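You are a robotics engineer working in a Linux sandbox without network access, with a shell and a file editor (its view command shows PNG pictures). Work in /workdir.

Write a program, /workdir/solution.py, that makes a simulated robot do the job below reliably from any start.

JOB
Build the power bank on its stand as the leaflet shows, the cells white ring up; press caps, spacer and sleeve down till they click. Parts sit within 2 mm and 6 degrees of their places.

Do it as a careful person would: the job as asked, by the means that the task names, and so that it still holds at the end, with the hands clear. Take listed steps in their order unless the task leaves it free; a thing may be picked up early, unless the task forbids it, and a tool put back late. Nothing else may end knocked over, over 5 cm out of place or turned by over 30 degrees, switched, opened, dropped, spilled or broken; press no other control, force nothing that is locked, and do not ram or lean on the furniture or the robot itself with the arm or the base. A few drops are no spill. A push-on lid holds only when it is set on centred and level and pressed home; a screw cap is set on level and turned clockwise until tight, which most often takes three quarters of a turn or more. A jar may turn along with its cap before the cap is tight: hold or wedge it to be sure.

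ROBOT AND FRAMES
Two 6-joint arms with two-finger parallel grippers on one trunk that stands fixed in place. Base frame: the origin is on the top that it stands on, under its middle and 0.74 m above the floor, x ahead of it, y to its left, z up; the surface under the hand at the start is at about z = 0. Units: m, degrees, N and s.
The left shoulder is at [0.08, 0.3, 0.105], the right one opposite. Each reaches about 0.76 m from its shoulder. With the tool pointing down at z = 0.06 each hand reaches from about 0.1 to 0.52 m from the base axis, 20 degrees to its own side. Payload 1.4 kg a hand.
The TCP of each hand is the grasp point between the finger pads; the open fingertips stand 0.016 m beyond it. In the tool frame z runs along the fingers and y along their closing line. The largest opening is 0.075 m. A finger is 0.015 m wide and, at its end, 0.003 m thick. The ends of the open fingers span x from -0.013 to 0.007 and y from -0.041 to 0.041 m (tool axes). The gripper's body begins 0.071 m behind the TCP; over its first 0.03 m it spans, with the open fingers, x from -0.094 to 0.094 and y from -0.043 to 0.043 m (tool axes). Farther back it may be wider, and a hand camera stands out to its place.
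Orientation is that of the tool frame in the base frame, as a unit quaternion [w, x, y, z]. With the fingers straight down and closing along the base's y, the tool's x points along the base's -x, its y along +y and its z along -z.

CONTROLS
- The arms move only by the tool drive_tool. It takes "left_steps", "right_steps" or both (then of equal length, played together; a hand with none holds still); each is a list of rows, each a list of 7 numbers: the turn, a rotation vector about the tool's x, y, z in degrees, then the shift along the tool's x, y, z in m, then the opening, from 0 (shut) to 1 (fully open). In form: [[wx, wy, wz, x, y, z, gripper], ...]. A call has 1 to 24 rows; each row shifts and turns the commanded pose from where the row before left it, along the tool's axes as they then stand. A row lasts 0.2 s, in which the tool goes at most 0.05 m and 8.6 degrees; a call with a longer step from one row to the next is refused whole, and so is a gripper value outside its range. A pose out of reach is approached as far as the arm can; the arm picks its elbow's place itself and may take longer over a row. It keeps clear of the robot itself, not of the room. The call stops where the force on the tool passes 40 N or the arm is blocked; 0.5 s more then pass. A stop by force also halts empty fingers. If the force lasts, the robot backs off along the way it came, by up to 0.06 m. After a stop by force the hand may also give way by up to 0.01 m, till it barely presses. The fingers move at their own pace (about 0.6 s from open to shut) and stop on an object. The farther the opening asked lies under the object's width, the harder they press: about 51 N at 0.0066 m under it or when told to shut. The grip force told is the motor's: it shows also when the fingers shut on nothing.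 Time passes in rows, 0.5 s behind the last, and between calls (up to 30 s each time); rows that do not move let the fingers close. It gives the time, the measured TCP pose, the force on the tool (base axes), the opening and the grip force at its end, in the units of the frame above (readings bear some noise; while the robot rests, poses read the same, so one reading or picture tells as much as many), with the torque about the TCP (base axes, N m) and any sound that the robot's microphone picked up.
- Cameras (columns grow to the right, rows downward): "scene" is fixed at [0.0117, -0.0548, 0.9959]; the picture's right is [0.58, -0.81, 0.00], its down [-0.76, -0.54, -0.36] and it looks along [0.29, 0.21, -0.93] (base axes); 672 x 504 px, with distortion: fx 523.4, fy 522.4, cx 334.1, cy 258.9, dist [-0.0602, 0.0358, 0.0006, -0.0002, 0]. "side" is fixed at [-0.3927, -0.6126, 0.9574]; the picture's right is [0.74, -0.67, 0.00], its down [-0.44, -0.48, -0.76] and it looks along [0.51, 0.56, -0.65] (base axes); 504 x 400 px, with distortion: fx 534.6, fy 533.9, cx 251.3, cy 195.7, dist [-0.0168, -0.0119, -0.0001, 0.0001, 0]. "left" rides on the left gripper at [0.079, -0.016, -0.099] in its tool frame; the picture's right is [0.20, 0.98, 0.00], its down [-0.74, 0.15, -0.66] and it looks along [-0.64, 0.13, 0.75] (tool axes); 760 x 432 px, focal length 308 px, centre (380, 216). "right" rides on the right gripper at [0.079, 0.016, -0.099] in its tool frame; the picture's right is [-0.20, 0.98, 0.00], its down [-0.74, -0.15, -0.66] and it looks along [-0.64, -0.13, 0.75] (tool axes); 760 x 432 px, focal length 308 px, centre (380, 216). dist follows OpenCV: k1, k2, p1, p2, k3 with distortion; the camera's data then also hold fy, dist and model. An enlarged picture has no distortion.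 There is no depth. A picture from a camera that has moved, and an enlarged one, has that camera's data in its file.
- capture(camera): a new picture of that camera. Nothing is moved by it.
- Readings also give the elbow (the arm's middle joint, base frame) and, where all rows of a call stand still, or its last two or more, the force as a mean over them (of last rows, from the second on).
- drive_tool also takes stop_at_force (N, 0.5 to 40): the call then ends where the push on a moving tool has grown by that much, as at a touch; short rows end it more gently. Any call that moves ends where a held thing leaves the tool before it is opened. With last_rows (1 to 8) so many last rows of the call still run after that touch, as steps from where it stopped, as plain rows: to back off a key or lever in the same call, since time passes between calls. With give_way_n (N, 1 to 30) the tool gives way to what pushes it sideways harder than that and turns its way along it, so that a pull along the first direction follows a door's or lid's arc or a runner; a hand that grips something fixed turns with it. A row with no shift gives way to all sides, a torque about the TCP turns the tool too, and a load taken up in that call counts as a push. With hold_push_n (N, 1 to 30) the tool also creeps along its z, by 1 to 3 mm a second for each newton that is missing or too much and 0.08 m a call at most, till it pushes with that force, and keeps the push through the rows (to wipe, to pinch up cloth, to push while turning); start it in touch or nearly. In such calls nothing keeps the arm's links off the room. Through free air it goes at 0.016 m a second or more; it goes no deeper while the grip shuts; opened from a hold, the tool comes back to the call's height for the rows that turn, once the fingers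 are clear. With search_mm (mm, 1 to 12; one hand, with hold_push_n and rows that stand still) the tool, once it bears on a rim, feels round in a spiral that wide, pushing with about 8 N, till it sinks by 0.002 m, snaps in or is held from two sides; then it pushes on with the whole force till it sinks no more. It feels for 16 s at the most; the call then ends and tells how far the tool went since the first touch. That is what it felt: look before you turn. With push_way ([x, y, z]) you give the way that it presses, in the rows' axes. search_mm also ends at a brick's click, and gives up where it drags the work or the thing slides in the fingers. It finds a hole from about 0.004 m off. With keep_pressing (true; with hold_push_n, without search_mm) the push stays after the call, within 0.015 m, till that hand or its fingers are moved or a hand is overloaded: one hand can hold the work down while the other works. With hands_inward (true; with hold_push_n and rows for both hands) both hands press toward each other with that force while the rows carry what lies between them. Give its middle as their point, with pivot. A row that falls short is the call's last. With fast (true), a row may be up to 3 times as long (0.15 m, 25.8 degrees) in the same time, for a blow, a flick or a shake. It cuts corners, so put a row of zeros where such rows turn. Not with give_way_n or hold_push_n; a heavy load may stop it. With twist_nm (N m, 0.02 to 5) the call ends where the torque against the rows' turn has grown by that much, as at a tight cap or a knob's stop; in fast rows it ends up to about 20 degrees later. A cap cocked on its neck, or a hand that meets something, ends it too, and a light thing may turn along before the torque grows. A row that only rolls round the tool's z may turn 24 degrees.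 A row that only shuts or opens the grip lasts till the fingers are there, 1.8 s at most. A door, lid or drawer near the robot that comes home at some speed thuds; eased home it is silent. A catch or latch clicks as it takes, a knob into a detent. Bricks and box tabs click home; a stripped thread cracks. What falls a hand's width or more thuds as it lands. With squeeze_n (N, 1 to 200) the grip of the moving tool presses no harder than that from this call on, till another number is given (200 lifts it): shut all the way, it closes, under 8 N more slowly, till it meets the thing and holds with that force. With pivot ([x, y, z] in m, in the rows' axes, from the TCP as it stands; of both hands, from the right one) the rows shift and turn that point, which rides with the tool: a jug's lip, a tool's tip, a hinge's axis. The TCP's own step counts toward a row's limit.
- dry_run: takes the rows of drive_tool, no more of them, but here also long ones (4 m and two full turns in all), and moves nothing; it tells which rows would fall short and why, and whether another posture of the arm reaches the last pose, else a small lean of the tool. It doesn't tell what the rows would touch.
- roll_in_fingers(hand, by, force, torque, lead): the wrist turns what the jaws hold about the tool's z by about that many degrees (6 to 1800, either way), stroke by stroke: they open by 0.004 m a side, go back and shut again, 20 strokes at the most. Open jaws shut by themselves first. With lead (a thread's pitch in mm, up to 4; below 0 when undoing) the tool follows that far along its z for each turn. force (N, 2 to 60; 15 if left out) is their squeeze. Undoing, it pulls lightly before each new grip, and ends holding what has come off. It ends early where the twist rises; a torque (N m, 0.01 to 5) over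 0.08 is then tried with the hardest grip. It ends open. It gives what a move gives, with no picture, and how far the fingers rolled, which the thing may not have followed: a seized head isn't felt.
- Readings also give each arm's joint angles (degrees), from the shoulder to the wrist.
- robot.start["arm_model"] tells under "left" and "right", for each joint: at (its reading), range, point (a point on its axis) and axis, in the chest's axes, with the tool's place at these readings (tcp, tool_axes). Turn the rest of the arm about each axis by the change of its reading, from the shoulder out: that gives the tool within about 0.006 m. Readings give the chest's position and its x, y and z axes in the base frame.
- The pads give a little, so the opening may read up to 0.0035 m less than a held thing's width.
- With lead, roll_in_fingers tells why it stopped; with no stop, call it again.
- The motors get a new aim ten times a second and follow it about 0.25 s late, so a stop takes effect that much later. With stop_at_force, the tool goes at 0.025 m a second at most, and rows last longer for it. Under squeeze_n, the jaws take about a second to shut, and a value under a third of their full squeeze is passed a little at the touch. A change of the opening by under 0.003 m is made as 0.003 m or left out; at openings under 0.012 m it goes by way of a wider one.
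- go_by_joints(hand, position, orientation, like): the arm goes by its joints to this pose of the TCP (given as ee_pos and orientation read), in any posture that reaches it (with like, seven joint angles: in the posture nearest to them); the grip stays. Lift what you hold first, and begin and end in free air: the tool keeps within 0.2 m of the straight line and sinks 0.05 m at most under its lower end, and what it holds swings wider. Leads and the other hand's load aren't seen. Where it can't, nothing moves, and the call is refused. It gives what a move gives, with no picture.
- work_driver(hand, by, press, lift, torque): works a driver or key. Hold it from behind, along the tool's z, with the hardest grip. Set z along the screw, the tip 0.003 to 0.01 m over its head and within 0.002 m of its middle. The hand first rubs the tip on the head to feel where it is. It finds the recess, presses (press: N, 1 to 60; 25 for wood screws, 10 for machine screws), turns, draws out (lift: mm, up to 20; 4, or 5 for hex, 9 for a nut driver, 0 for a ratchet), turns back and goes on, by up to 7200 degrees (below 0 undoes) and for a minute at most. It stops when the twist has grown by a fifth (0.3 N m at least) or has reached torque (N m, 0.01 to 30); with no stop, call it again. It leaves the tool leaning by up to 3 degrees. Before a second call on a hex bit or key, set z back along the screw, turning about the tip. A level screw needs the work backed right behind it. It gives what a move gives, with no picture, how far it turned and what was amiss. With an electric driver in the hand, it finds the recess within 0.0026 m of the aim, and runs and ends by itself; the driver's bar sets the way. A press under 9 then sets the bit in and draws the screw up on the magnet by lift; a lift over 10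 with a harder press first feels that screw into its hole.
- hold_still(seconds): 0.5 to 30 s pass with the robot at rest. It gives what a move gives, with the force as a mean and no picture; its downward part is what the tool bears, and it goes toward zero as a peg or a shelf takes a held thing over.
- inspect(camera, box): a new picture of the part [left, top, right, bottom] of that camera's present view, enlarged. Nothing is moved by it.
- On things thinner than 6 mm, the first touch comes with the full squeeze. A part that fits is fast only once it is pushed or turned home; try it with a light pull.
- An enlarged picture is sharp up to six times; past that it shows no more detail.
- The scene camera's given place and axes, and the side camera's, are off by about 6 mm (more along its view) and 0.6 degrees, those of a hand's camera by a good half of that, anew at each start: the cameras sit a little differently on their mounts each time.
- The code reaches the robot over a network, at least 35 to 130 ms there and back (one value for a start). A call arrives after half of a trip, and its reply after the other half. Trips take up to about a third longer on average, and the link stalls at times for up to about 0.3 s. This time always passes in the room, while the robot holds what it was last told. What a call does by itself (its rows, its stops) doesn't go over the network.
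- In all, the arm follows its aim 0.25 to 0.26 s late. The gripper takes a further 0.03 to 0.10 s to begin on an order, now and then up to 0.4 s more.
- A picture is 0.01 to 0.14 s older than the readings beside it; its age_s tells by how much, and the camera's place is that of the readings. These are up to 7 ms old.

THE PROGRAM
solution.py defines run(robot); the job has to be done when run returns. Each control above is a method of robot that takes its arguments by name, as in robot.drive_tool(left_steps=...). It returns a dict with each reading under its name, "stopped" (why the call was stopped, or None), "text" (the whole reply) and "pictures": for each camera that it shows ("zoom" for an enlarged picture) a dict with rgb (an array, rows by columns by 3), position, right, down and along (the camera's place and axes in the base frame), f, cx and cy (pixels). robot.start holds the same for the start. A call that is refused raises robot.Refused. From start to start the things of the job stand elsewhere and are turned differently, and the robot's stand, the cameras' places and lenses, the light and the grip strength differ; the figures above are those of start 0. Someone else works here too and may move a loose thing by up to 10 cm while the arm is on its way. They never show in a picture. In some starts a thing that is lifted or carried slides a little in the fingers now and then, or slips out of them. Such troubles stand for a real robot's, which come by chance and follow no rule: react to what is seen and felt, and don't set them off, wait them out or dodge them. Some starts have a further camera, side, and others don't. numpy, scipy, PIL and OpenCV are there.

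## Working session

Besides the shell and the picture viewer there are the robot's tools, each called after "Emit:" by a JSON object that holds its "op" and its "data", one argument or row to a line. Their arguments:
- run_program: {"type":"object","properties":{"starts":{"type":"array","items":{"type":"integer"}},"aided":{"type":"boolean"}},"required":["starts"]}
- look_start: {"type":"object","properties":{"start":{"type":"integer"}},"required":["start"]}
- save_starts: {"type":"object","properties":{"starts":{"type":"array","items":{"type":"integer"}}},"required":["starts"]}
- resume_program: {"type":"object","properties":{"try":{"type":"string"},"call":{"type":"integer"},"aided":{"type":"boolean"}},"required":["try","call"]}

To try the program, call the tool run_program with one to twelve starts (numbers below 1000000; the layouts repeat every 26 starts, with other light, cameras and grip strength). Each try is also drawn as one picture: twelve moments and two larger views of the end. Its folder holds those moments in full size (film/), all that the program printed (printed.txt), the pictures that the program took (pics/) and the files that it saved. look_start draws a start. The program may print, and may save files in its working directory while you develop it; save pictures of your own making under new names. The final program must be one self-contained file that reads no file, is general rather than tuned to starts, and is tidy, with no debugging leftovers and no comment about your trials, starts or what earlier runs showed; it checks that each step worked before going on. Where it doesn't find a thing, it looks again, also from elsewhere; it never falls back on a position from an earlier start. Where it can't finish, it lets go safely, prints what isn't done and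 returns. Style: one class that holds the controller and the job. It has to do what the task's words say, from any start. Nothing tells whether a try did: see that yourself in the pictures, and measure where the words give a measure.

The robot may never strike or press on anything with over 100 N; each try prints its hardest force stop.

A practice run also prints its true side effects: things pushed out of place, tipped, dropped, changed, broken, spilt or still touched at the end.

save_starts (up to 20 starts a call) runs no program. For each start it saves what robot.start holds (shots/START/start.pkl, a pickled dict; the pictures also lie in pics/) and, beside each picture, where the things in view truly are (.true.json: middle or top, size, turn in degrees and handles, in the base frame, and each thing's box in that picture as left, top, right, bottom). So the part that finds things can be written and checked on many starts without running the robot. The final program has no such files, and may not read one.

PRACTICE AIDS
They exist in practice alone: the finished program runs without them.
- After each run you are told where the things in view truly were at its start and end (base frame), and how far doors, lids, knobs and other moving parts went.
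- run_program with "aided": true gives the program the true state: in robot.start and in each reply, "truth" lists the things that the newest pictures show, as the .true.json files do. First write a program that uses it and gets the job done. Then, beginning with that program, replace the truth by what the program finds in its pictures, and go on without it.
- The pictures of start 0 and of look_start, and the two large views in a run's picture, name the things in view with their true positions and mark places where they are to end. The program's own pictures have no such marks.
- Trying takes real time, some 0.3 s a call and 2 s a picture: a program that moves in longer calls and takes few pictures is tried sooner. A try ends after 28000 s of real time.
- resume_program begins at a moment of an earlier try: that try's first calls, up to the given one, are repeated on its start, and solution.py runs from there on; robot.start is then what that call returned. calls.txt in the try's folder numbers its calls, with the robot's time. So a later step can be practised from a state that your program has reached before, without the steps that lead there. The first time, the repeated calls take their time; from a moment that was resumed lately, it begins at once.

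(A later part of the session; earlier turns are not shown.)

View /workdir/runs/076_start239/film.png

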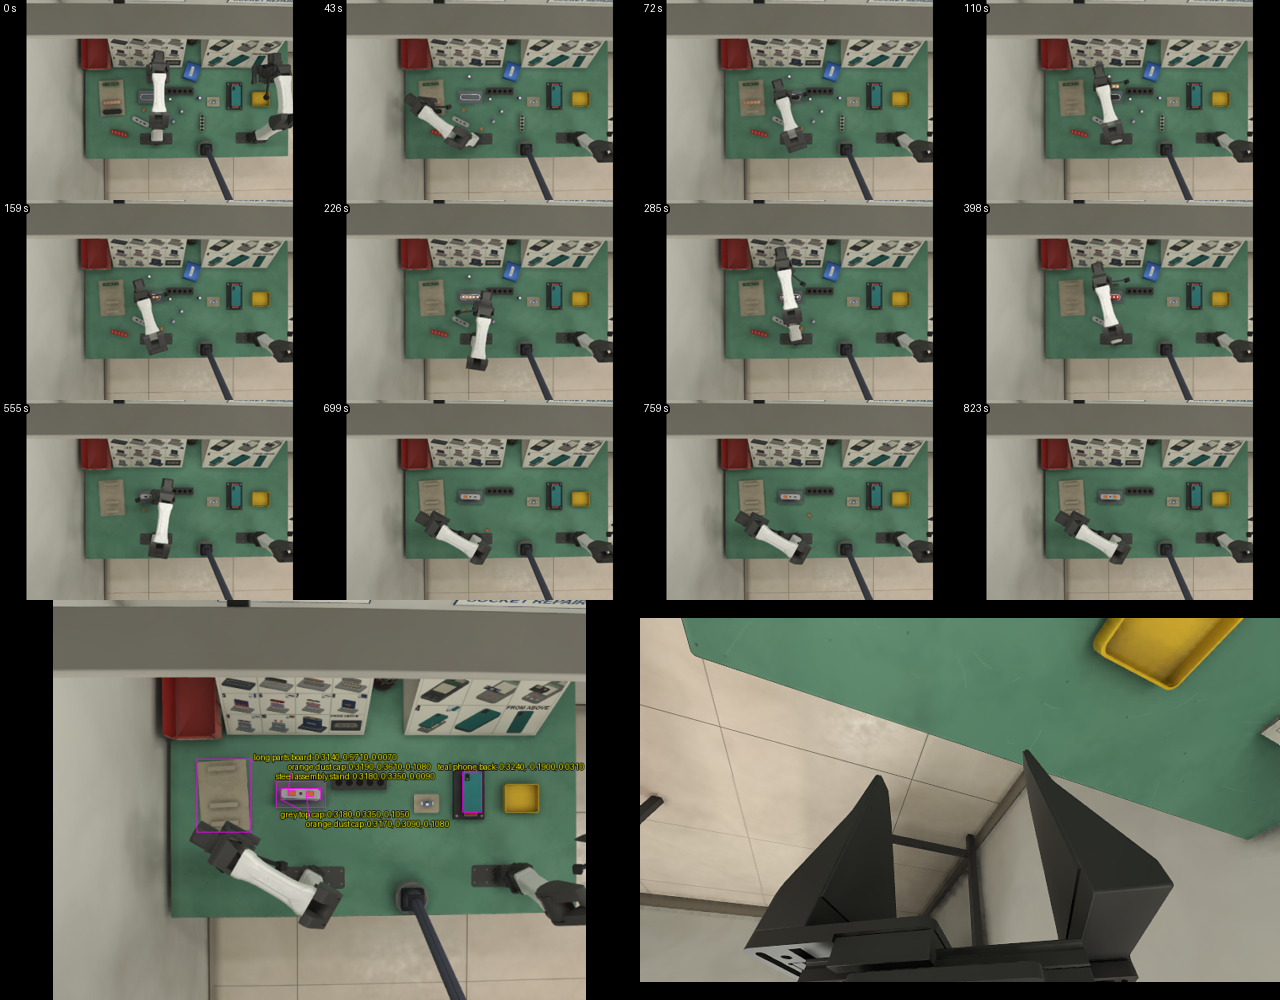

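View /workdir/runs/076_start238/film.png

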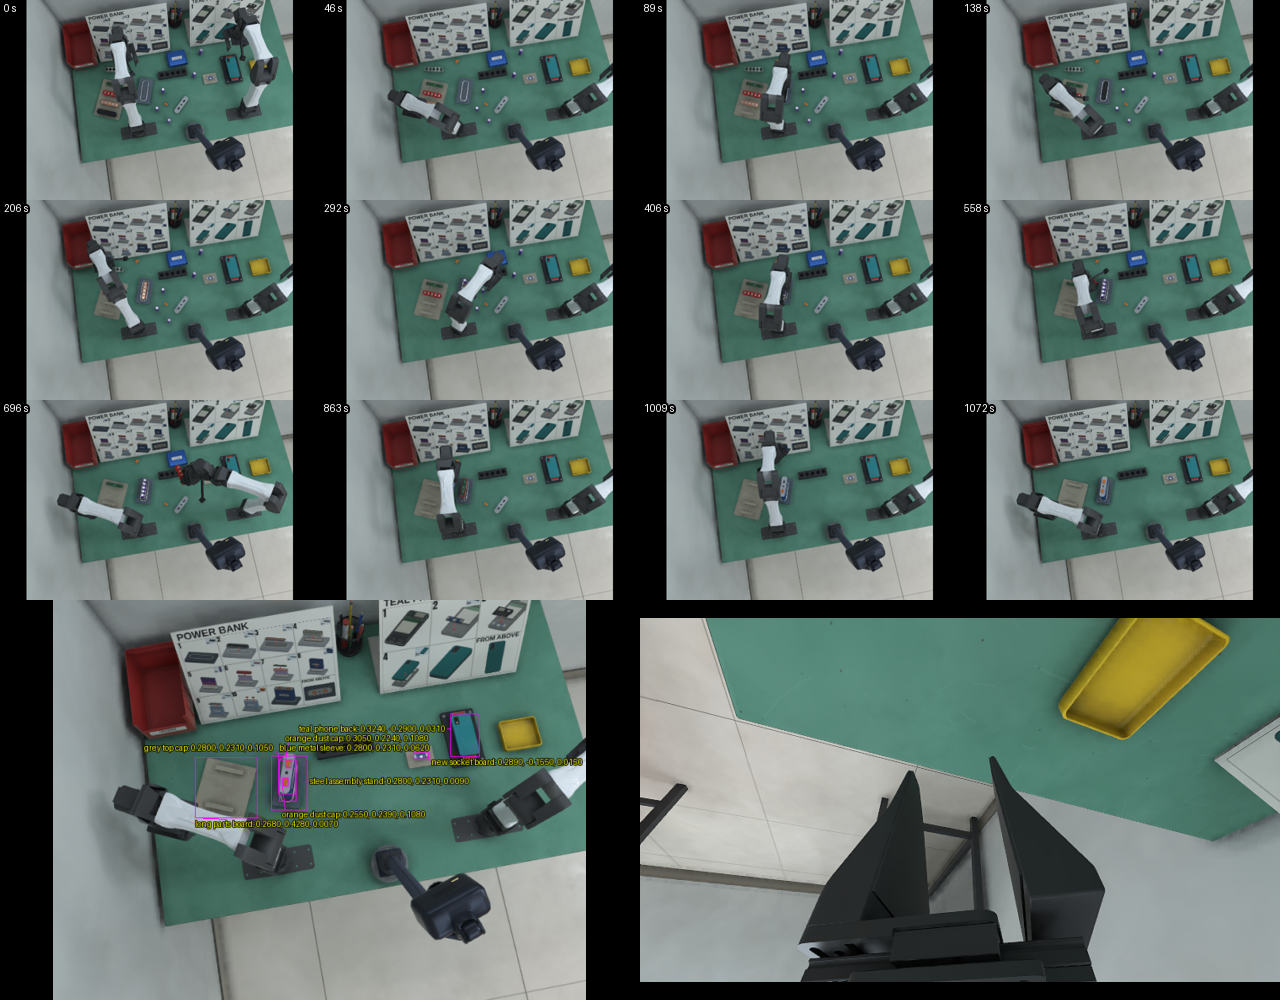

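Emit:
{"op": "run_program", "data": {
  "starts": [248,249,250,251,252,253,254,255,256,257,258,259]
}}

```text
start 248: the program ran to its end; ended at 1347 s after 811 calls; force stops 0; side effects: none; picture: runs/077_start248/film.png
truly, at the start (base frame, m): steel assembly stand middle [0.387, 0.164, 0.009], turned 84.0 degrees; copper contact plate middle [0.279, 0.372, 0.015], turned -98.0 degrees; purple round cell middle [0.167, 0.035, 0.033], turned 60.0 degrees; purple round cell middle [0.112, 0.144, 0.033], turned -146.0 degrees; purple round cell middle [0.263, -0.089, 0.033], turned -26.0 degrees; purple round cell middle [0.255, 0.216, 0.033], turned -69.0 degrees; purple round cell middle [0.165, -0.006, 0.033], turned -172.0 degrees; red cell bridge middle [0.212, 0.123, 0.008], turned -124.0 degrees; green charger board middle [0.39, 0.356, 0.018], turned -98.0 degrees; black foot cap middle [0.224, 0.38, 0.018], turned -98.0 degrees; white cell spacer middle [0.133, -0.195, 0.011], turned -72.0 degrees; blue metal sleeve middle [0.409, -0.179, 0.015], turned -156.0 degrees; grey top cap middle [0.248, -0.026, 0.004], turned -90.0 degrees; orange dust cap middle [0.084, 0.064, 0.005], turned -157.0 degrees; orange dust cap middle [0.089, -0.11, 0.005], turned -156.0 degrees; teal phone back middle [0.324, -0.39, 0.031], turned -90.0 degrees
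truly, at the end (base frame, m): steel assembly stand middle [0.387, 0.164, 0.009], turned 84.0 degrees; copper contact plate middle [0.387, 0.164, 0.021], turned -95.0 degrees; purple round cell middle [0.392, 0.206, 0.055], turned 131.0 degrees; purple round cell middle [0.383, 0.122, 0.055], turned 131.0 degrees; purple round cell middle [0.385, 0.143, 0.055], turned -117.0 degrees; purple round cell middle [0.39, 0.185, 0.055], turned 107.0 degrees; purple round cell middle [0.387, 0.164, 0.055], turned 129.0 degrees; red cell bridge middle [0.387, 0.164, 0.087], turned -96.0 degrees; green charger board middle [0.387, 0.164, 0.095], turned 84.0 degrees; black foot cap middle [0.387, 0.164, 0.019], turned -96.0 degrees; white cell spacer middle [0.387, 0.164, 0.032], turned -96.0 degrees; blue metal sleeve middle [0.387, 0.164, 0.062], turned -96.0 degrees; grey top cap middle [0.387, 0.164, 0.105], turned -96.0 degrees; orange dust cap middle [0.39, 0.19, 0.108], turned -95.0 degrees; orange dust cap middle [0.384, 0.138, 0.108], turned -95.0 degrees; long parts board middle [0.307, 0.368, 0.007], turned -98.0 degrees
cell: the left arm was stopped: stopped in row 22 (left hand): the held thing left the tool; the commanded pose is now the measured one
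cell: the left arm was stopped: stopped in row 5 (left hand): the held thing left the tool; the commanded pose is now the measured one
cell: the left arm was stopped: stopped in row 21 (left hand): the held thing left the tool; the commanded pose is now the measured one
cell: the left arm was stopped: stopped in row 6 (left hand): the held thing left the tool; the commanded pose is now the measured one
bridge: the left arm was stopped: stopped in row 8 (left hand): the held thing left the tool; the commanded pose is now the measured one
board: the board is not where it was
All parts are fitted.

start 249: the program ran to its end; ended at 795 s after 530 calls; force stops 0; side effects: none; picture: runs/077_start249/film.png
truly, at the start (base frame, m): steel assembly stand middle [0.336, 0.365, 0.009], turned -88.0 degrees; copper contact plate middle [0.295, 0.535, 0.015], turned -90.0 degrees; purple round cell middle [0.249, 0.339, 0.033], turned -53.0 degrees; purple round cell middle [0.419, 0.155, 0.033], turned 44.0 degrees; purple round cell middle [0.213, 0.297, 0.033], turned -76.0 degrees; purple round cell middle [0.417, 0.345, 0.033], turned 153.0 degrees; purple round cell middle [0.179, 0.137, 0.033], turned -27.0 degrees; red cell bridge middle [0.087, 0.548, 0.008], turned -58.0 degrees; green charger board middle [0.407, 0.535, 0.018], turned -90.0 degrees; black foot cap middle [0.239, 0.535, 0.018], turned -90.0 degrees; white cell spacer middle [0.15, 0.221, 0.011], turned 16.0 degrees; blue metal sleeve middle [0.446, 0.042, 0.015], turned -91.0 degrees; grey top cap middle [0.176, 0.408, 0.004], turned 170.0 degrees; orange dust cap middle [0.448, 0.254, 0.005], turned 22.0 degrees; orange dust cap middle [0.289, 0.142, 0.005], turned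 78.0 degrees; teal phone back middle [0.324, -0.19, 0.031], turned -90.0 degrees
truly, at the end (base frame, m): steel assembly stand middle [0.336, 0.365, 0.009], turned -88.0 degrees; copper contact plate middle [0.336, 0.365, 0.021], turned -88.0 degrees; purple round cell middle [0.337, 0.323, 0.055], turned -78.0 degrees; purple round cell middle [0.334, 0.407, 0.055], turned -107.0 degrees; purple round cell middle [0.336, 0.365, 0.055], turned -63.0 degrees; purple round cell middle [0.335, 0.385, 0.055], turned 107.0 degrees; purple round cell middle [0.336, 0.344, 0.055], turned 26.0 degrees; green charger board middle [0.336, 0.365, 0.095], turned -88.0 degrees; black foot cap middle [0.336, 0.365, 0.019], turned -89.0 degrees; white cell spacer middle [0.336, 0.365, 0.032], turned 92.0 degrees; blue metal sleeve middle [0.336, 0.365, 0.062], turned 91.0 degrees; grey top cap middle [0.336, 0.365, 0.105], turned 91.0 degrees; orange dust cap middle [0.336, 0.339, 0.108], turned 91.0 degrees; orange dust cap middle [0.335, 0.391, 0.108], turned -89.0 degrees; black cell holder middle [0.354, 0.155, 0.008], turned -90.0 degrees; new socket board middle [0.289, -0.055, 0.015], turned -90.0 degrees
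All parts are fitted.

start 250: the program ran to its end; ended at 1610 s after 964 calls; force stops 0; side effects: none; picture: runs/077_start250/film.png
truly, at the start (base frame, m): steel assembly stand middle [0.304, 0.161, 0.009], turned 86.0 degrees; copper contact plate middle [0.255, 0.384, 0.015], turned -103.0 degrees; purple round cell middle [0.381, 0.106, 0.033], turned -54.0 degrees; purple round cell middle [0.182, -0.1, 0.033], turned 134.0 degrees; purple round cell middle [0.392, 0.027, 0.033], turned -114.0 degrees; purple round cell middle [0.225, 0.063, 0.033], turned -160.0 degrees; purple round cell middle [0.152, 0.043, 0.033], turned 115.0 degrees; red cell bridge middle [0.436, 0.208, 0.008], turned 132.0 degrees; green charger board middle [0.364, 0.359, 0.018], turned -103.0 degrees; black foot cap middle [0.2, 0.396, 0.018], turned -103.0 degrees; white cell spacer middle [0.184, 0.127, 0.011], turned 1.0 degrees; blue metal sleeve middle [0.466, -0.094, 0.015], turned -67.0 degrees; grey top cap middle [0.248, -0.074, 0.004], turned -81.0 degrees; orange dust cap middle [0.175, 0.172, 0.005], turned -11.0 degrees; orange dust cap middle [0.273, 0.012, 0.005], turned 151.0 degrees; teal phone back middle [0.324, -0.39, 0.031], turned -90.0 degrees
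truly, at the end (base frame, m): steel assembly stand middle [0.304, 0.161, 0.009], turned 86.0 degrees; copper contact plate middle [0.304, 0.161, 0.021], turned 87.0 degrees; purple round cell middle [0.304, 0.161, 0.055], turned 44.0 degrees; purple round cell middle [0.303, 0.141, 0.055], turned -177.0 degrees; purple round cell middle [0.305, 0.182, 0.055], turned -42.0 degrees; purple round cell middle [0.306, 0.203, 0.055], turned -44.0 degrees; red cell bridge middle [0.304, 0.162, 0.087], turned 86.0 degrees; green charger board middle [0.304, 0.161, 0.095], turned 86.0 degrees; black foot cap middle [0.304, 0.161, 0.019], turned 86.0 degrees; white cell spacer middle [0.304, 0.161, 0.032], turned -94.0 degrees; blue metal sleeve middle [0.304, 0.161, 0.062], turned 86.0 degrees; grey top cap middle [0.304, 0.161, 0.105], turned -94.0 degrees; orange dust cap middle [0.306, 0.187, 0.108], turned 85.0 degrees; orange dust cap middle [0.302, 0.136, 0.108], turned 87.0 degrees; long parts board middle [0.27, 0.388, 0.007], turned -105.0 degrees; teal phone back middle [0.324, -0.39, 0.031], turned -90.0 degrees
plate: the left arm was stopped: stopped in row 10 (left hand): the held thing left the tool; the commanded pose is now the measured one
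plate: the plate was not gripped well
plate: the plate was not gripped well
plate: the plate was not gripped well
plate: the plate was not gripped well
plate: the left arm was stopped: stopped in row 11 (left hand): the held thing left the tool; the commanded pose is now the measured one
All parts are fitted.

start 251: the program ran to its end; ended at 995 s after 619 calls; force stops 0; side effects: none; picture: runs/077_start251/film.png
truly, at the start (base frame, m): steel assembly stand middle [0.316, 0.056, 0.009], turned -85.0 degrees; copper contact plate middle [0.292, 0.254, 0.015], turned -80.0 degrees; purple round cell middle [0.364, -0.271, 0.033], turned 102.0 degrees; purple round cell middle [0.215, -0.145, 0.033], turned 77.0 degrees; purple round cell middle [0.173, -0.006, 0.033], turned -48.0 degrees; purple round cell middle [0.204, -0.066, 0.033], turned 178.0 degrees; purple round cell middle [0.471, -0.191, 0.033], turned -58.0 degrees; red cell bridge middle [0.431, 0.077, 0.008], turned 57.0 degrees; green charger board middle [0.402, 0.275, 0.018], turned -80.0 degrees; black foot cap middle [0.237, 0.244, 0.018], turned -80.0 degrees; white cell spacer middle [0.109, -0.146, 0.011], turned 47.0 degrees; blue metal sleeve middle [0.428, -0.094, 0.015], turned -85.0 degrees; grey top cap middle [0.083, 0.078, 0.004], turned 81.0 degrees; orange dust cap middle [0.132, -0.053, 0.005], turned -57.0 degrees; orange dust cap middle [0.206, 0.057, 0.005], turned -15.0 degrees; long parts board middle [0.319, 0.259, 0.007], turned -80.0 degrees
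truly, at the end (base frame, m): steel assembly stand middle [0.316, 0.056, 0.009], turned -85.0 degrees; copper contact plate middle [0.317, 0.056, 0.021], turned 95.0 degrees; purple round cell middle [0.312, 0.098, 0.055], turned 100.0 degrees; purple round cell middle [0.316, 0.056, 0.055], turned 60.0 degrees; purple round cell middle [0.32, 0.015, 0.055], turned -161.0 degrees; purple round cell middle [0.318, 0.036, 0.055], turned 152.0 degrees; red cell bridge middle [0.316, 0.056, 0.087], turned 95.0 degrees; green charger board middle [0.316, 0.056, 0.095], turned -85.0 degrees; black foot cap middle [0.316, 0.056, 0.019], turned 95.0 degrees; white cell spacer middle [0.316, 0.056, 0.032], turned 95.0 degrees; blue metal sleeve middle [0.316, 0.056, 0.062], turned -85.0 degrees; grey top cap middle [0.316, 0.056, 0.105], turned 95.0 degrees; orange dust cap middle [0.318, 0.03, 0.108], turned -84.0 degrees; orange dust cap middle [0.314, 0.082, 0.108], turned -83.0 degrees; long parts board middle [0.319, 0.259, 0.007], turned -80.0 degrees; teal phone back middle [0.324, -0.49, 0.031], turned -90.0 degrees
dust cap: the dust cap does not go in
All parts are fitted.

start 252: the program ran to its end; ended at 990 s after 561 calls; force stops 0; side effects: none; picture: runs/077_start252/film.png
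truly, at the start (base frame, m): steel assembly stand middle [0.363, 0.243, 0.009], turned -59.0 degrees; copper contact plate middle [0.194, 0.476, 0.015], turned -103.0 degrees; purple round cell middle [0.433, 0.385, 0.033], turned -172.0 degrees; purple round cell middle [0.213, -0.026, 0.033], turned 63.0 degrees; purple round cell middle [0.228, 0.132, 0.033], turned 165.0 degrees; purple round cell middle [0.464, 0.233, 0.033], turned 106.0 degrees; purple round cell middle [0.22, 0.09, 0.033], turned 99.0 degrees; red cell bridge middle [0.28, 0.554, 0.011], turned -103.0 degrees; green charger board middle [0.303, 0.451, 0.018], turned -103.0 degrees; black foot cap middle [0.139, 0.488, 0.018], turned -103.0 degrees; white cell spacer middle [0.175, 0.208, 0.011], turned 127.0 degrees; blue metal sleeve middle [0.443, 0.024, 0.015], turned 87.0 degrees; grey top cap middle [0.278, 0.019, 0.004], turned 79.0 degrees; orange dust cap middle [0.199, 0.014, 0.005], turned -64.0 degrees; orange dust cap middle [0.387, -0.1, 0.005], turned -19.0 degrees; teal phone back middle [0.324, -0.29, 0.031], turned -90.0 degrees
truly, at the end (base frame, m): steel assembly stand middle [0.363, 0.243, 0.009], turned -59.0 degrees; copper contact plate middle [0.363, 0.243, 0.021], turned 121.0 degrees; purple round cell middle [0.352, 0.261, 0.055], turned 152.0 degrees; purple round cell middle [0.363, 0.243, 0.055], turned 125.0 degrees; purple round cell middle [0.385, 0.207, 0.055], turned -129.0 degrees; purple round cell middle [0.341, 0.279, 0.055], turned -23.0 degrees; purple round cell middle [0.374, 0.225, 0.055], turned 143.0 degrees; red cell bridge middle [0.363, 0.243, 0.087], turned 121.0 degrees; green charger board middle [0.363, 0.243, 0.095], turned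 121.0 degrees; black foot cap middle [0.363, 0.243, 0.019], turned 121.0 degrees; white cell spacer middle [0.363, 0.243, 0.032], turned 121.0 degrees; blue metal sleeve middle [0.363, 0.243, 0.062], turned 121.0 degrees; grey top cap middle [0.363, 0.243, 0.105], turned 121.0 degrees; orange dust cap middle [0.35, 0.265, 0.108], turned -59.0 degrees; orange dust cap middle [0.377, 0.22, 0.108], turned -59.0 degrees; long parts board middle [0.221, 0.47, 0.007], turned -103.0 degrees
All parts are fitted.

start 253: the program ran to its end; ended at 833 s after 567 calls; force stops 0; side effects: none; picture: runs/077_start253/film.png
truly, at the start (base frame, m): steel assembly stand middle [0.241, 0.49, 0.009], turned -103.0 degrees; copper contact plate middle [0.158, 0.699, 0.015], turned -82.0 degrees; purple round cell middle [0.359, 0.514, 0.033], turned 162.0 degrees; purple round cell middle [0.156, 0.17, 0.033], turned -12.0 degrees; purple round cell middle [0.356, 0.43, 0.033], turned 30.0 degrees; purple round cell middle [0.187, 0.32, 0.033], turned 79.0 degrees; purple round cell middle [0.32, 0.15, 0.033], turned 166.0 degrees; red cell bridge middle [0.097, 0.426, 0.008], turned 1.0 degrees; green charger board middle [0.269, 0.714, 0.018], turned -82.0 degrees; black foot cap middle [0.103, 0.691, 0.018], turned -82.0 degrees; white cell spacer middle [0.402, 0.453, 0.011], turned -91.0 degrees; blue metal sleeve middle [0.378, 0.251, 0.043], turned -94.0 degrees; grey top cap middle [0.11, 0.548, 0.004], turned -31.0 degrees; orange dust cap middle [0.423, 0.192, 0.005], turned -90.0 degrees; orange dust cap middle [0.196, 0.263, 0.005], turned -126.0 degrees; long parts board middle [0.186, 0.702, 0.007], turned -82.0 degrees
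truly, at the end (base frame, m): steel assembly stand middle [0.229, 0.46, 0.009], turned -103.0 degrees; copper contact plate middle [0.228, 0.46, 0.021], turned -103.0 degrees; purple round cell middle [0.224, 0.439, 0.055], turned -127.0 degrees; purple round cell middle [0.228, 0.46, 0.055], turned -169.0 degrees; purple round cell middle [0.233, 0.48, 0.055], turned 105.0 degrees; purple round cell middle [0.219, 0.419, 0.055], turned 118.0 degrees; purple round cell middle [0.238, 0.501, 0.055], turned -54.0 degrees; red cell bridge middle [0.228, 0.46, 0.087], turned 77.0 degrees; green charger board middle [0.229, 0.46, 0.095], turned -102.0 degrees; black foot cap middle [0.229, 0.46, 0.019], turned -103.0 degrees; white cell spacer middle [0.229, 0.46, 0.032], turned -103.0 degrees; blue metal sleeve middle [0.229, 0.46, 0.062], turned -103.0 degrees; grey top cap middle [0.229, 0.46, 0.105], turned -103.0 degrees; orange dust cap middle [0.234, 0.485, 0.108], turned 78.0 degrees; orange dust cap middle [0.223, 0.435, 0.108], turned -102.0 degrees; new socket board middle [0.239, 0.095, 0.015], turned -90.0 degrees
sleeve: the left arm was stopped: stopped in row 7 (left hand): the held thing left the tool; the commanded pose is now the measured one
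All parts are fitted.

start 254: the program ran to its end; ended at 930 s after 570 calls; force stops 0; side effects: none; picture: runs/077_start254/film.png
truly, at the start (base frame, m): steel assembly stand middle [0.294, 0.167, 0.009], turned -86.0 degrees; copper contact plate middle [0.311, 0.379, 0.015], turned -88.0 degrees; purple round cell middle [0.452, 0.174, 0.033], turned 5.0 degrees; purple round cell middle [0.42, 0.131, 0.033], turned 148.0 degrees; purple round cell middle [0.272, -0.022, 0.033], turned -119.0 degrees; purple round cell middle [0.303, -0.144, 0.033], turned 120.0 degrees; purple round cell middle [0.441, -0.053, 0.033], turned -107.0 degrees; red cell bridge middle [0.367, 0.381, 0.013], turned -88.0 degrees; green charger board middle [0.423, 0.382, 0.018], turned -88.0 degrees; black foot cap middle [0.255, 0.378, 0.018], turned -88.0 degrees; white cell spacer middle [0.155, 0.262, 0.011], turned -68.0 degrees; blue metal sleeve middle [0.142, 0.038, 0.015], turned 151.0 degrees; grey top cap middle [0.136, -0.114, 0.004], turned -14.0 degrees; orange dust cap middle [0.475, -0.127, 0.005], turned 81.0 degrees; orange dust cap middle [0.255, -0.084, 0.005], turned -149.0 degrees; teal phone back middle [0.324, -0.39, 0.031], turned -90.0 degrees
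truly, at the end (base frame, m): steel assembly stand middle [0.294, 0.167, 0.009], turned -86.0 degrees; copper contact plate middle [0.294, 0.167, 0.021], turned 94.0 degrees; purple round cell middle [0.294, 0.167, 0.055], turned 50.0 degrees; purple round cell middle [0.296, 0.146, 0.055], turned -162.0 degrees; purple round cell middle [0.297, 0.125, 0.055], turned -36.0 degrees; red cell bridge middle [0.294, 0.167, 0.087], turned 94.0 degrees; green charger board middle [0.295, 0.167, 0.095], turned 94.0 degrees; black foot cap middle [0.294, 0.167, 0.019], turned -86.0 degrees; white cell spacer middle [0.294, 0.167, 0.032], turned 94.0 degrees; blue metal sleeve middle [0.294, 0.167, 0.062], turned 94.0 degrees; grey top cap middle [0.294, 0.167, 0.105], turned -86.0 degrees; orange dust cap middle [0.292, 0.193, 0.108], turned 94.0 degrees; orange dust cap middle [0.296, 0.141, 0.108], turned -86.0 degrees; long parts board middle [0.339, 0.38, 0.007], turned -88.0 degrees; teal phone back middle [0.324, -0.39, 0.031], turned -90.0 degrees; new socket board middle [0.289, -0.255, 0.015], turned -90.0 degrees
foot cap: the left arm was stopped: stopped in row 8 (left hand): the held thing left the tool; the commanded pose is now the measured one
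spacer: the right arm would meet the robot
All parts are fitted.

start 255: the program ran to its end; ended at 3593 s after 2267 calls; force stops 0; side effects: none; picture: runs/077_start255/film.png
truly, at the start (base frame, m): steel assembly stand middle [0.232, 0.281, 0.009], turned 172.0 degrees; copper contact plate middle [0.298, 0.466, 0.015], turned -100.0 degrees; purple round cell middle [0.054, 0.069, 0.033], turned 85.0 degrees; purple round cell middle [0.1, -0.079, 0.033], turned 6.0 degrees; purple round cell middle [0.367, 0.304, 0.033], turned 6.0 degrees; purple round cell middle [0.489, 0.0, 0.033], turned -167.0 degrees; purple round cell middle [0.422, 0.188, 0.033], turned -131.0 degrees; red cell bridge middle [0.427, 0.295, 0.008], turned 70.0 degrees; green charger board middle [0.408, 0.448, 0.018], turned -100.0 degrees; black foot cap middle [0.243, 0.476, 0.018], turned -100.0 degrees; white cell spacer middle [0.157, 0.092, 0.011], turned -6.0 degrees; blue metal sleeve middle [0.424, 0.026, 0.043], turned -83.0 degrees; grey top cap middle [0.44, 0.168, 0.004], turned 47.0 degrees; orange dust cap middle [0.18, 0.135, 0.005], turned 46.0 degrees; orange dust cap middle [0.241, -0.032, 0.005], turned -23.0 degrees; teal phone back middle [0.324, -0.29, 0.031], turned -90.0 degrees
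truly, at the end (base frame, m): steel assembly stand middle [0.244, 0.287, 0.009], turned 178.0 degrees; copper contact plate middle [0.298, 0.466, 0.015], turned -100.0 degrees; purple round cell middle [0.054, 0.069, 0.033], turned 85.0 degrees; purple round cell middle [0.1, -0.079, 0.033], turned 6.0 degrees; purple round cell middle [0.367, 0.304, 0.033], turned 6.0 degrees; purple round cell middle [0.489, 0.0, 0.033], turned -167.0 degrees; purple round cell middle [0.422, 0.188, 0.033], turned -131.0 degrees; red cell bridge middle [0.427, 0.295, 0.008], turned 70.0 degrees; green charger board middle [0.408, 0.448, 0.018], turned -100.0 degrees; black foot cap middle [0.244, 0.287, 0.02], turned 178.0 degrees; white cell spacer middle [0.157, 0.092, 0.011], turned -6.0 degrees; blue metal sleeve middle [0.424, 0.026, 0.043], turned -83.0 degrees; grey top cap middle [0.44, 0.168, 0.004], turned 47.0 degrees; orange dust cap middle [0.18, 0.135, 0.005], turned 46.0 degrees; orange dust cap middle [0.241, -0.032, 0.005], turned -23.0 degrees; long parts board middle [0.326, 0.462, 0.007], turned -100.0 degrees
foot cap: the left arm was stopped: stopped in row 18 (left hand): the held thing left the tool; the commanded pose is now the measured one
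foot cap: the left arm would meet the robot
foot cap: the foot cap was not gripped well
foot cap: the foot cap is not where it was
foot cap: a place cannot be seen from close by
foot cap: the left arm would meet the robot
foot cap: the foot cap was not gripped well
foot cap: the foot cap was not gripped well
foot cap: the left fingers have landed on something
foot cap: the foot cap was not gripped well
foot cap: the foot cap was not gripped well
foot cap: the foot cap is not where it was
foot cap: the foot cap was not gripped well
foot cap: the foot cap was not gripped well
foot cap: a place cannot be seen from close by
foot cap: the foot cap is not where it was
foot cap: a place cannot be seen from close by
foot cap: the foot cap cannot be brought to the stand
foot cap: the left arm would meet the robot
Giving up: the foot cap could not be fitted.
Not fitted: foot cap, plate, spacer, cell, bridge, board, sleeve, top cap, dust cap.

start 256: the program ran to its end; ended at 915 s after 546 calls; force stops 0; side effects: none; picture: runs/077_start256/film.png
truly, at the start (base frame, m): steel assembly stand middle [0.206, 0.341, 0.009], turned 94.0 degrees; copper contact plate middle [0.3, 0.552, 0.015], turned -76.0 degrees; purple round cell middle [0.312, 0.286, 0.033], turned -157.0 degrees; purple round cell middle [0.484, 0.066, 0.033], turned 85.0 degrees; purple round cell middle [0.26, 0.212, 0.033], turned -64.0 degrees; purple round cell middle [0.418, 0.43, 0.033], turned -82.0 degrees; purple round cell middle [0.431, 0.266, 0.033], turned 24.0 degrees; red cell bridge middle [0.075, 0.55, 0.008], turned 67.0 degrees; green charger board middle [0.408, 0.578, 0.018], turned -76.0 degrees; black foot cap middle [0.245, 0.539, 0.018], turned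 -76.0 degrees; white cell spacer middle [0.266, 0.096, 0.011], turned -53.0 degrees; blue metal sleeve middle [0.348, 0.381, 0.015], turned -90.0 degrees; grey top cap middle [0.042, 0.145, 0.004], turned -10.0 degrees; orange dust cap middle [0.087, 0.031, 0.005], turned 30.0 degrees; orange dust cap middle [0.204, -0.008, 0.005], turned -148.0 degrees; teal phone back middle [0.324, -0.19, 0.031], turned -90.0 degrees
truly, at the end (base frame, m): steel assembly stand middle [0.206, 0.341, 0.009], turned 94.0 degrees; copper contact plate middle [0.206, 0.341, 0.021], turned -85.0 degrees; purple round cell middle [0.203, 0.383, 0.055], turned -68.0 degrees; purple round cell middle [0.209, 0.299, 0.055], turned -44.0 degrees; purple round cell middle [0.205, 0.362, 0.055], turned 117.0 degrees; purple round cell middle [0.208, 0.32, 0.055], turned 101.0 degrees; purple round cell middle [0.206, 0.341, 0.055], turned 71.0 degrees; red cell bridge middle [0.206, 0.341, 0.087], turned 94.0 degrees; green charger board middle [0.206, 0.341, 0.095], turned 94.0 degrees; black foot cap middle [0.206, 0.341, 0.019], turned -86.0 degrees; white cell spacer middle [0.206, 0.341, 0.032], turned 94.0 degrees; blue metal sleeve middle [0.206, 0.341, 0.062], turned 94.0 degrees; grey top cap middle [0.206, 0.341, 0.105], turned 94.0 degrees; orange dust cap middle [0.208, 0.315, 0.108], turned -86.0 degrees; orange dust cap middle [0.204, 0.367, 0.108], turned 95.0 degrees; long parts board middle [0.327, 0.559, 0.007], turned -76.0 degrees
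All parts are fitted.

start 257: the program ran to its end; ended at 911 s after 537 calls; force stops 0; side effects: none; picture: runs/077_start257/film.png
truly, at the start (base frame, m): steel assembly stand middle [0.315, 0.148, 0.009], turned 98.0 degrees; copper contact plate middle [0.259, 0.344, 0.015], turned -85.0 degrees; purple round cell middle [0.235, -0.059, 0.033], turned -90.0 degrees; purple round cell middle [0.138, -0.085, 0.033], turned 78.0 degrees; purple round cell middle [0.141, -0.131, 0.033], turned -151.0 degrees; purple round cell middle [0.464, -0.19, 0.033], turned 124.0 degrees; purple round cell middle [0.474, -0.108, 0.033], turned -23.0 degrees; red cell bridge middle [0.111, 0.169, 0.008], turned -175.0 degrees; green charger board middle [0.371, 0.354, 0.018], turned -85.0 degrees; black foot cap middle [0.203, 0.339, 0.018], turned -85.0 degrees; white cell spacer middle [0.472, 0.197, 0.011], turned 93.0 degrees; blue metal sleeve middle [0.42, -0.038, 0.043], turned -90.0 degrees; grey top cap middle [0.098, 0.089, 0.004], turned 10.0 degrees; orange dust cap middle [0.423, 0.18, 0.005], turned -18.0 degrees; orange dust cap middle [0.429, 0.091, 0.005], turned -43.0 degrees; teal phone back middle [0.324, -0.39, 0.031], turned -90.0 degrees
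truly, at the end (base frame, m): steel assembly stand middle [0.315, 0.148, 0.009], turned 98.0 degrees; purple round cell middle [0.318, 0.127, 0.055], turned 167.0 degrees; purple round cell middle [0.321, 0.107, 0.055], turned 5.0 degrees; purple round cell middle [0.315, 0.148, 0.055], turned 96.0 degrees; purple round cell middle [0.312, 0.169, 0.055], turned -87.0 degrees; purple round cell middle [0.309, 0.19, 0.055], turned -45.0 degrees; red cell bridge middle [0.315, 0.148, 0.087], turned 98.0 degrees; green charger board middle [0.315, 0.148, 0.095], turned 98.0 degrees; black foot cap middle [0.315, 0.148, 0.019], turned 98.0 degrees; white cell spacer middle [0.315, 0.148, 0.032], turned -82.0 degrees; blue metal sleeve middle [0.315, 0.148, 0.062], turned -82.0 degrees; grey top cap middle [0.315, 0.148, 0.105], turned 98.0 degrees; orange dust cap middle [0.318, 0.122, 0.108], turned 99.0 degrees; orange dust cap middle [0.311, 0.174, 0.108], turned -82.0 degrees; long parts board middle [0.287, 0.346, 0.007], turned -85.0 degrees; teal phone back middle [0.324, -0.39, 0.031], turned -90.0 degrees
All parts are fitted.

start 258: the program ran to its end; ended at 926 s after 559 calls; force stops 0; side effects: none; picture: runs/077_start258/film.png
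truly, at the start (base frame, m): steel assembly stand middle [0.404, 0.04, 0.009], turned 24.0 degrees; copper contact plate middle [0.295, 0.282, 0.015], turned -90.0 degrees; purple round cell middle [0.411, -0.31, 0.033], turned -80.0 degrees; purple round cell middle [0.262, 0.126, 0.033], turned -52.0 degrees; purple round cell middle [0.484, -0.252, 0.033], turned -3.0 degrees; purple round cell middle [0.286, -0.207, 0.033], turned -118.0 degrees; purple round cell middle [0.212, -0.057, 0.033], turned 90.0 degrees; red cell bridge middle [0.157, 0.112, 0.008], turned -149.0 degrees; green charger board middle [0.407, 0.283, 0.018], turned -90.0 degrees; black foot cap middle [0.239, 0.282, 0.018], turned -90.0 degrees; white cell spacer middle [0.179, -0.246, 0.011], turned 169.0 degrees; blue metal sleeve middle [0.441, -0.136, 0.043], turned -93.0 degrees; grey top cap middle [0.226, -0.005, 0.004], turned 171.0 degrees; orange dust cap middle [0.189, -0.316, 0.005], turned -86.0 degrees; orange dust cap middle [0.274, -0.067, 0.005], turned 21.0 degrees; long parts board middle [0.323, 0.283, 0.007], turned -90.0 degrees
truly, at the end (base frame, m): steel assembly stand middle [0.404, 0.04, 0.009], turned 24.0 degrees; copper contact plate middle [0.404, 0.04, 0.021], turned -157.0 degrees; purple round cell middle [0.442, 0.056, 0.055], turned -78.0 degrees; purple round cell middle [0.365, 0.023, 0.055], turned -64.0 degrees; purple round cell middle [0.423, 0.048, 0.055], turned 14.0 degrees; purple round cell middle [0.404, 0.04, 0.055], turned -96.0 degrees; purple round cell middle [0.385, 0.031, 0.055], turned 116.0 degrees; red cell bridge middle [0.404, 0.04, 0.087], turned 24.0 degrees; green charger board middle [0.404, 0.04, 0.095], turned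 24.0 degrees; black foot cap middle [0.404, 0.04, 0.019], turned -156.0 degrees; white cell spacer middle [0.404, 0.04, 0.032], turned 24.0 degrees; blue metal sleeve middle [0.404, 0.04, 0.062], turned -156.0 degrees; grey top cap middle [0.404, 0.04, 0.105], turned 24.0 degrees; orange dust cap middle [0.428, 0.05, 0.108], turned -156.0 degrees; orange dust cap middle [0.38, 0.029, 0.108], turned 24.0 degrees; long parts board middle [0.323, 0.283, 0.007], turned -90.0 degrees
All parts are fitted.

start 259: the program ran to its end; ended at 938 s after 586 calls; force stops 0; side effects: none; picture: runs/077_start259/film.png
truly, at the start (base frame, m): steel assembly stand middle [0.264, 0.1, 0.009], turned -90.0 degrees; copper contact plate middle [0.259, 0.317, 0.015], turned -96.0 degrees; purple round cell middle [0.393, 0.065, 0.033], turned 36.0 degrees; purple round cell middle [0.185, -0.212, 0.033], turned 161.0 degrees; purple round cell middle [0.331, 0.035, 0.033], turned 92.0 degrees; purple round cell middle [0.377, -0.138, 0.033], turned -107.0 degrees; purple round cell middle [0.14, 0.103, 0.033], turned 151.0 degrees; red cell bridge middle [0.386, 0.164, 0.008], turned -126.0 degrees; green charger board middle [0.37, 0.304, 0.018], turned -96.0 degrees; black foot cap middle [0.203, 0.323, 0.018], turned -96.0 degrees; white cell spacer middle [0.06, -0.145, 0.011], turned -60.0 degrees; blue metal sleeve middle [0.186, -0.119, 0.015], turned 176.0 degrees; grey top cap middle [0.058, 0.141, 0.004], turned -67.0 degrees; orange dust cap middle [0.266, -0.211, 0.005], turned 62.0 degrees; orange dust cap middle [0.21, -0.011, 0.005], turned -109.0 degrees; red parts bin middle [0.544, 0.397, 0.063], turned -94.0 degrees
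truly, at the end (base frame, m): steel assembly stand middle [0.264, 0.1, 0.009], turned -90.0 degrees; copper contact plate middle [0.264, 0.099, 0.021], turned 90.0 degrees; purple round cell middle [0.264, 0.1, 0.055], turned -98.0 degrees; purple round cell middle [0.264, 0.079, 0.055], turned 72.0 degrees; purple round cell middle [0.264, 0.058, 0.055], turned -111.0 degrees; red cell bridge middle [0.264, 0.1, 0.087], turned -90.0 degrees; green charger board middle [0.264, 0.1, 0.095], turned 90.0 degrees; black foot cap middle [0.264, 0.1, 0.019], turned 90.0 degrees; white cell spacer middle [0.264, 0.1, 0.032], turned -90.0 degrees; blue metal sleeve middle [0.264, 0.1, 0.062], turned 90.0 degrees; grey top cap middle [0.264, 0.1, 0.105], turned -90.0 degrees; orange dust cap middle [0.264, 0.074, 0.108], turned -89.0 degrees; orange dust cap middle [0.264, 0.126, 0.108], turned -89.0 degrees; long parts board middle [0.286, 0.314, 0.007], turned -96.0 degrees; teal phone back middle [0.274, -0.44, 0.031], turned -90.0 degrees; new socket board middle [0.239, -0.305, 0.015], turned -90.0 degrees
dust cap: the dust cap is not where it was
All parts are fitted.
```

```bash
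cd /workdir && cat dev/spot.py && ls runs/076_start236/pics | head -8 && ls runs/076_start236/pics | wc -l && head -20 runs/076_start236/calls.txt | cut -c1-200
```

```text
import sys,glob,json,cv2,numpy as np
run=sys.argv[1]; P=np.array([float(x) for x in sys.argv[2].split(',')]); R=float(sys.argv[3]) if len(sys.argv)>3 else .07
ims=[]
for f in sorted(glob.glob(f'/workdir/runs/{run}/pics/*.json')):
    j=json.load(open(f))
    j=j.get('camera',j)
    d=P-np.array(j['position']); z=d@j['along']
    if z<.05: continue
    u=j['cx']+j['f']*(d@j['right'])/z; v=j['cy']+j['f']*(d@j['down'])/z; r=j['f']*R/z
    im=cv2.imread(f[:-4]+'png')
    if not(0<u<im.shape[1] and 0<v<im.shape[0]): continue
    o=cv2.warpAffine(im,np.array([[80/r,0,80-u*80/r],[0,80/r,80-v*80/r]]),(160,160))
    cv2.putText(o,f.split('/')[-1][:5],(2,14),0,.5,(0,255,255),1); ims.append(o)
print(len(ims))
while len(ims)%10: ims.append(np.zeros_like(ims[0]))
cv2.imwrite('/workdir/v/a.png',np.vstack([np.hstack(ims[i:i+10]) for i in range(0,len(ims),10)]))
000_left.json
000_left.png
000_right.json
000_right.png
000_scene.json
000_scene.png
000_side.json
000_side.png
358
1 0.8 s go_by_joints
2 3.4 s drive_tool
3 3.4 s inspect
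4 3.6 s inspect
5 4.4 s go_by_joints
6 7.0 s drive_tool
7 7.0 s inspect
8 7.1 s inspect
9 8.1 s drive_tool
10 9.1 s drive_tool
11 9.2 s inspect
12 9.3 s inspect
13 9.3 s capture
14 9.4 s inspect
15 9.5 s inspect
16 9.6 s inspect
17 9.7 s inspect
18 9.8 s inspect
19 9.8 s inspect
20 9.9 s inspect
```

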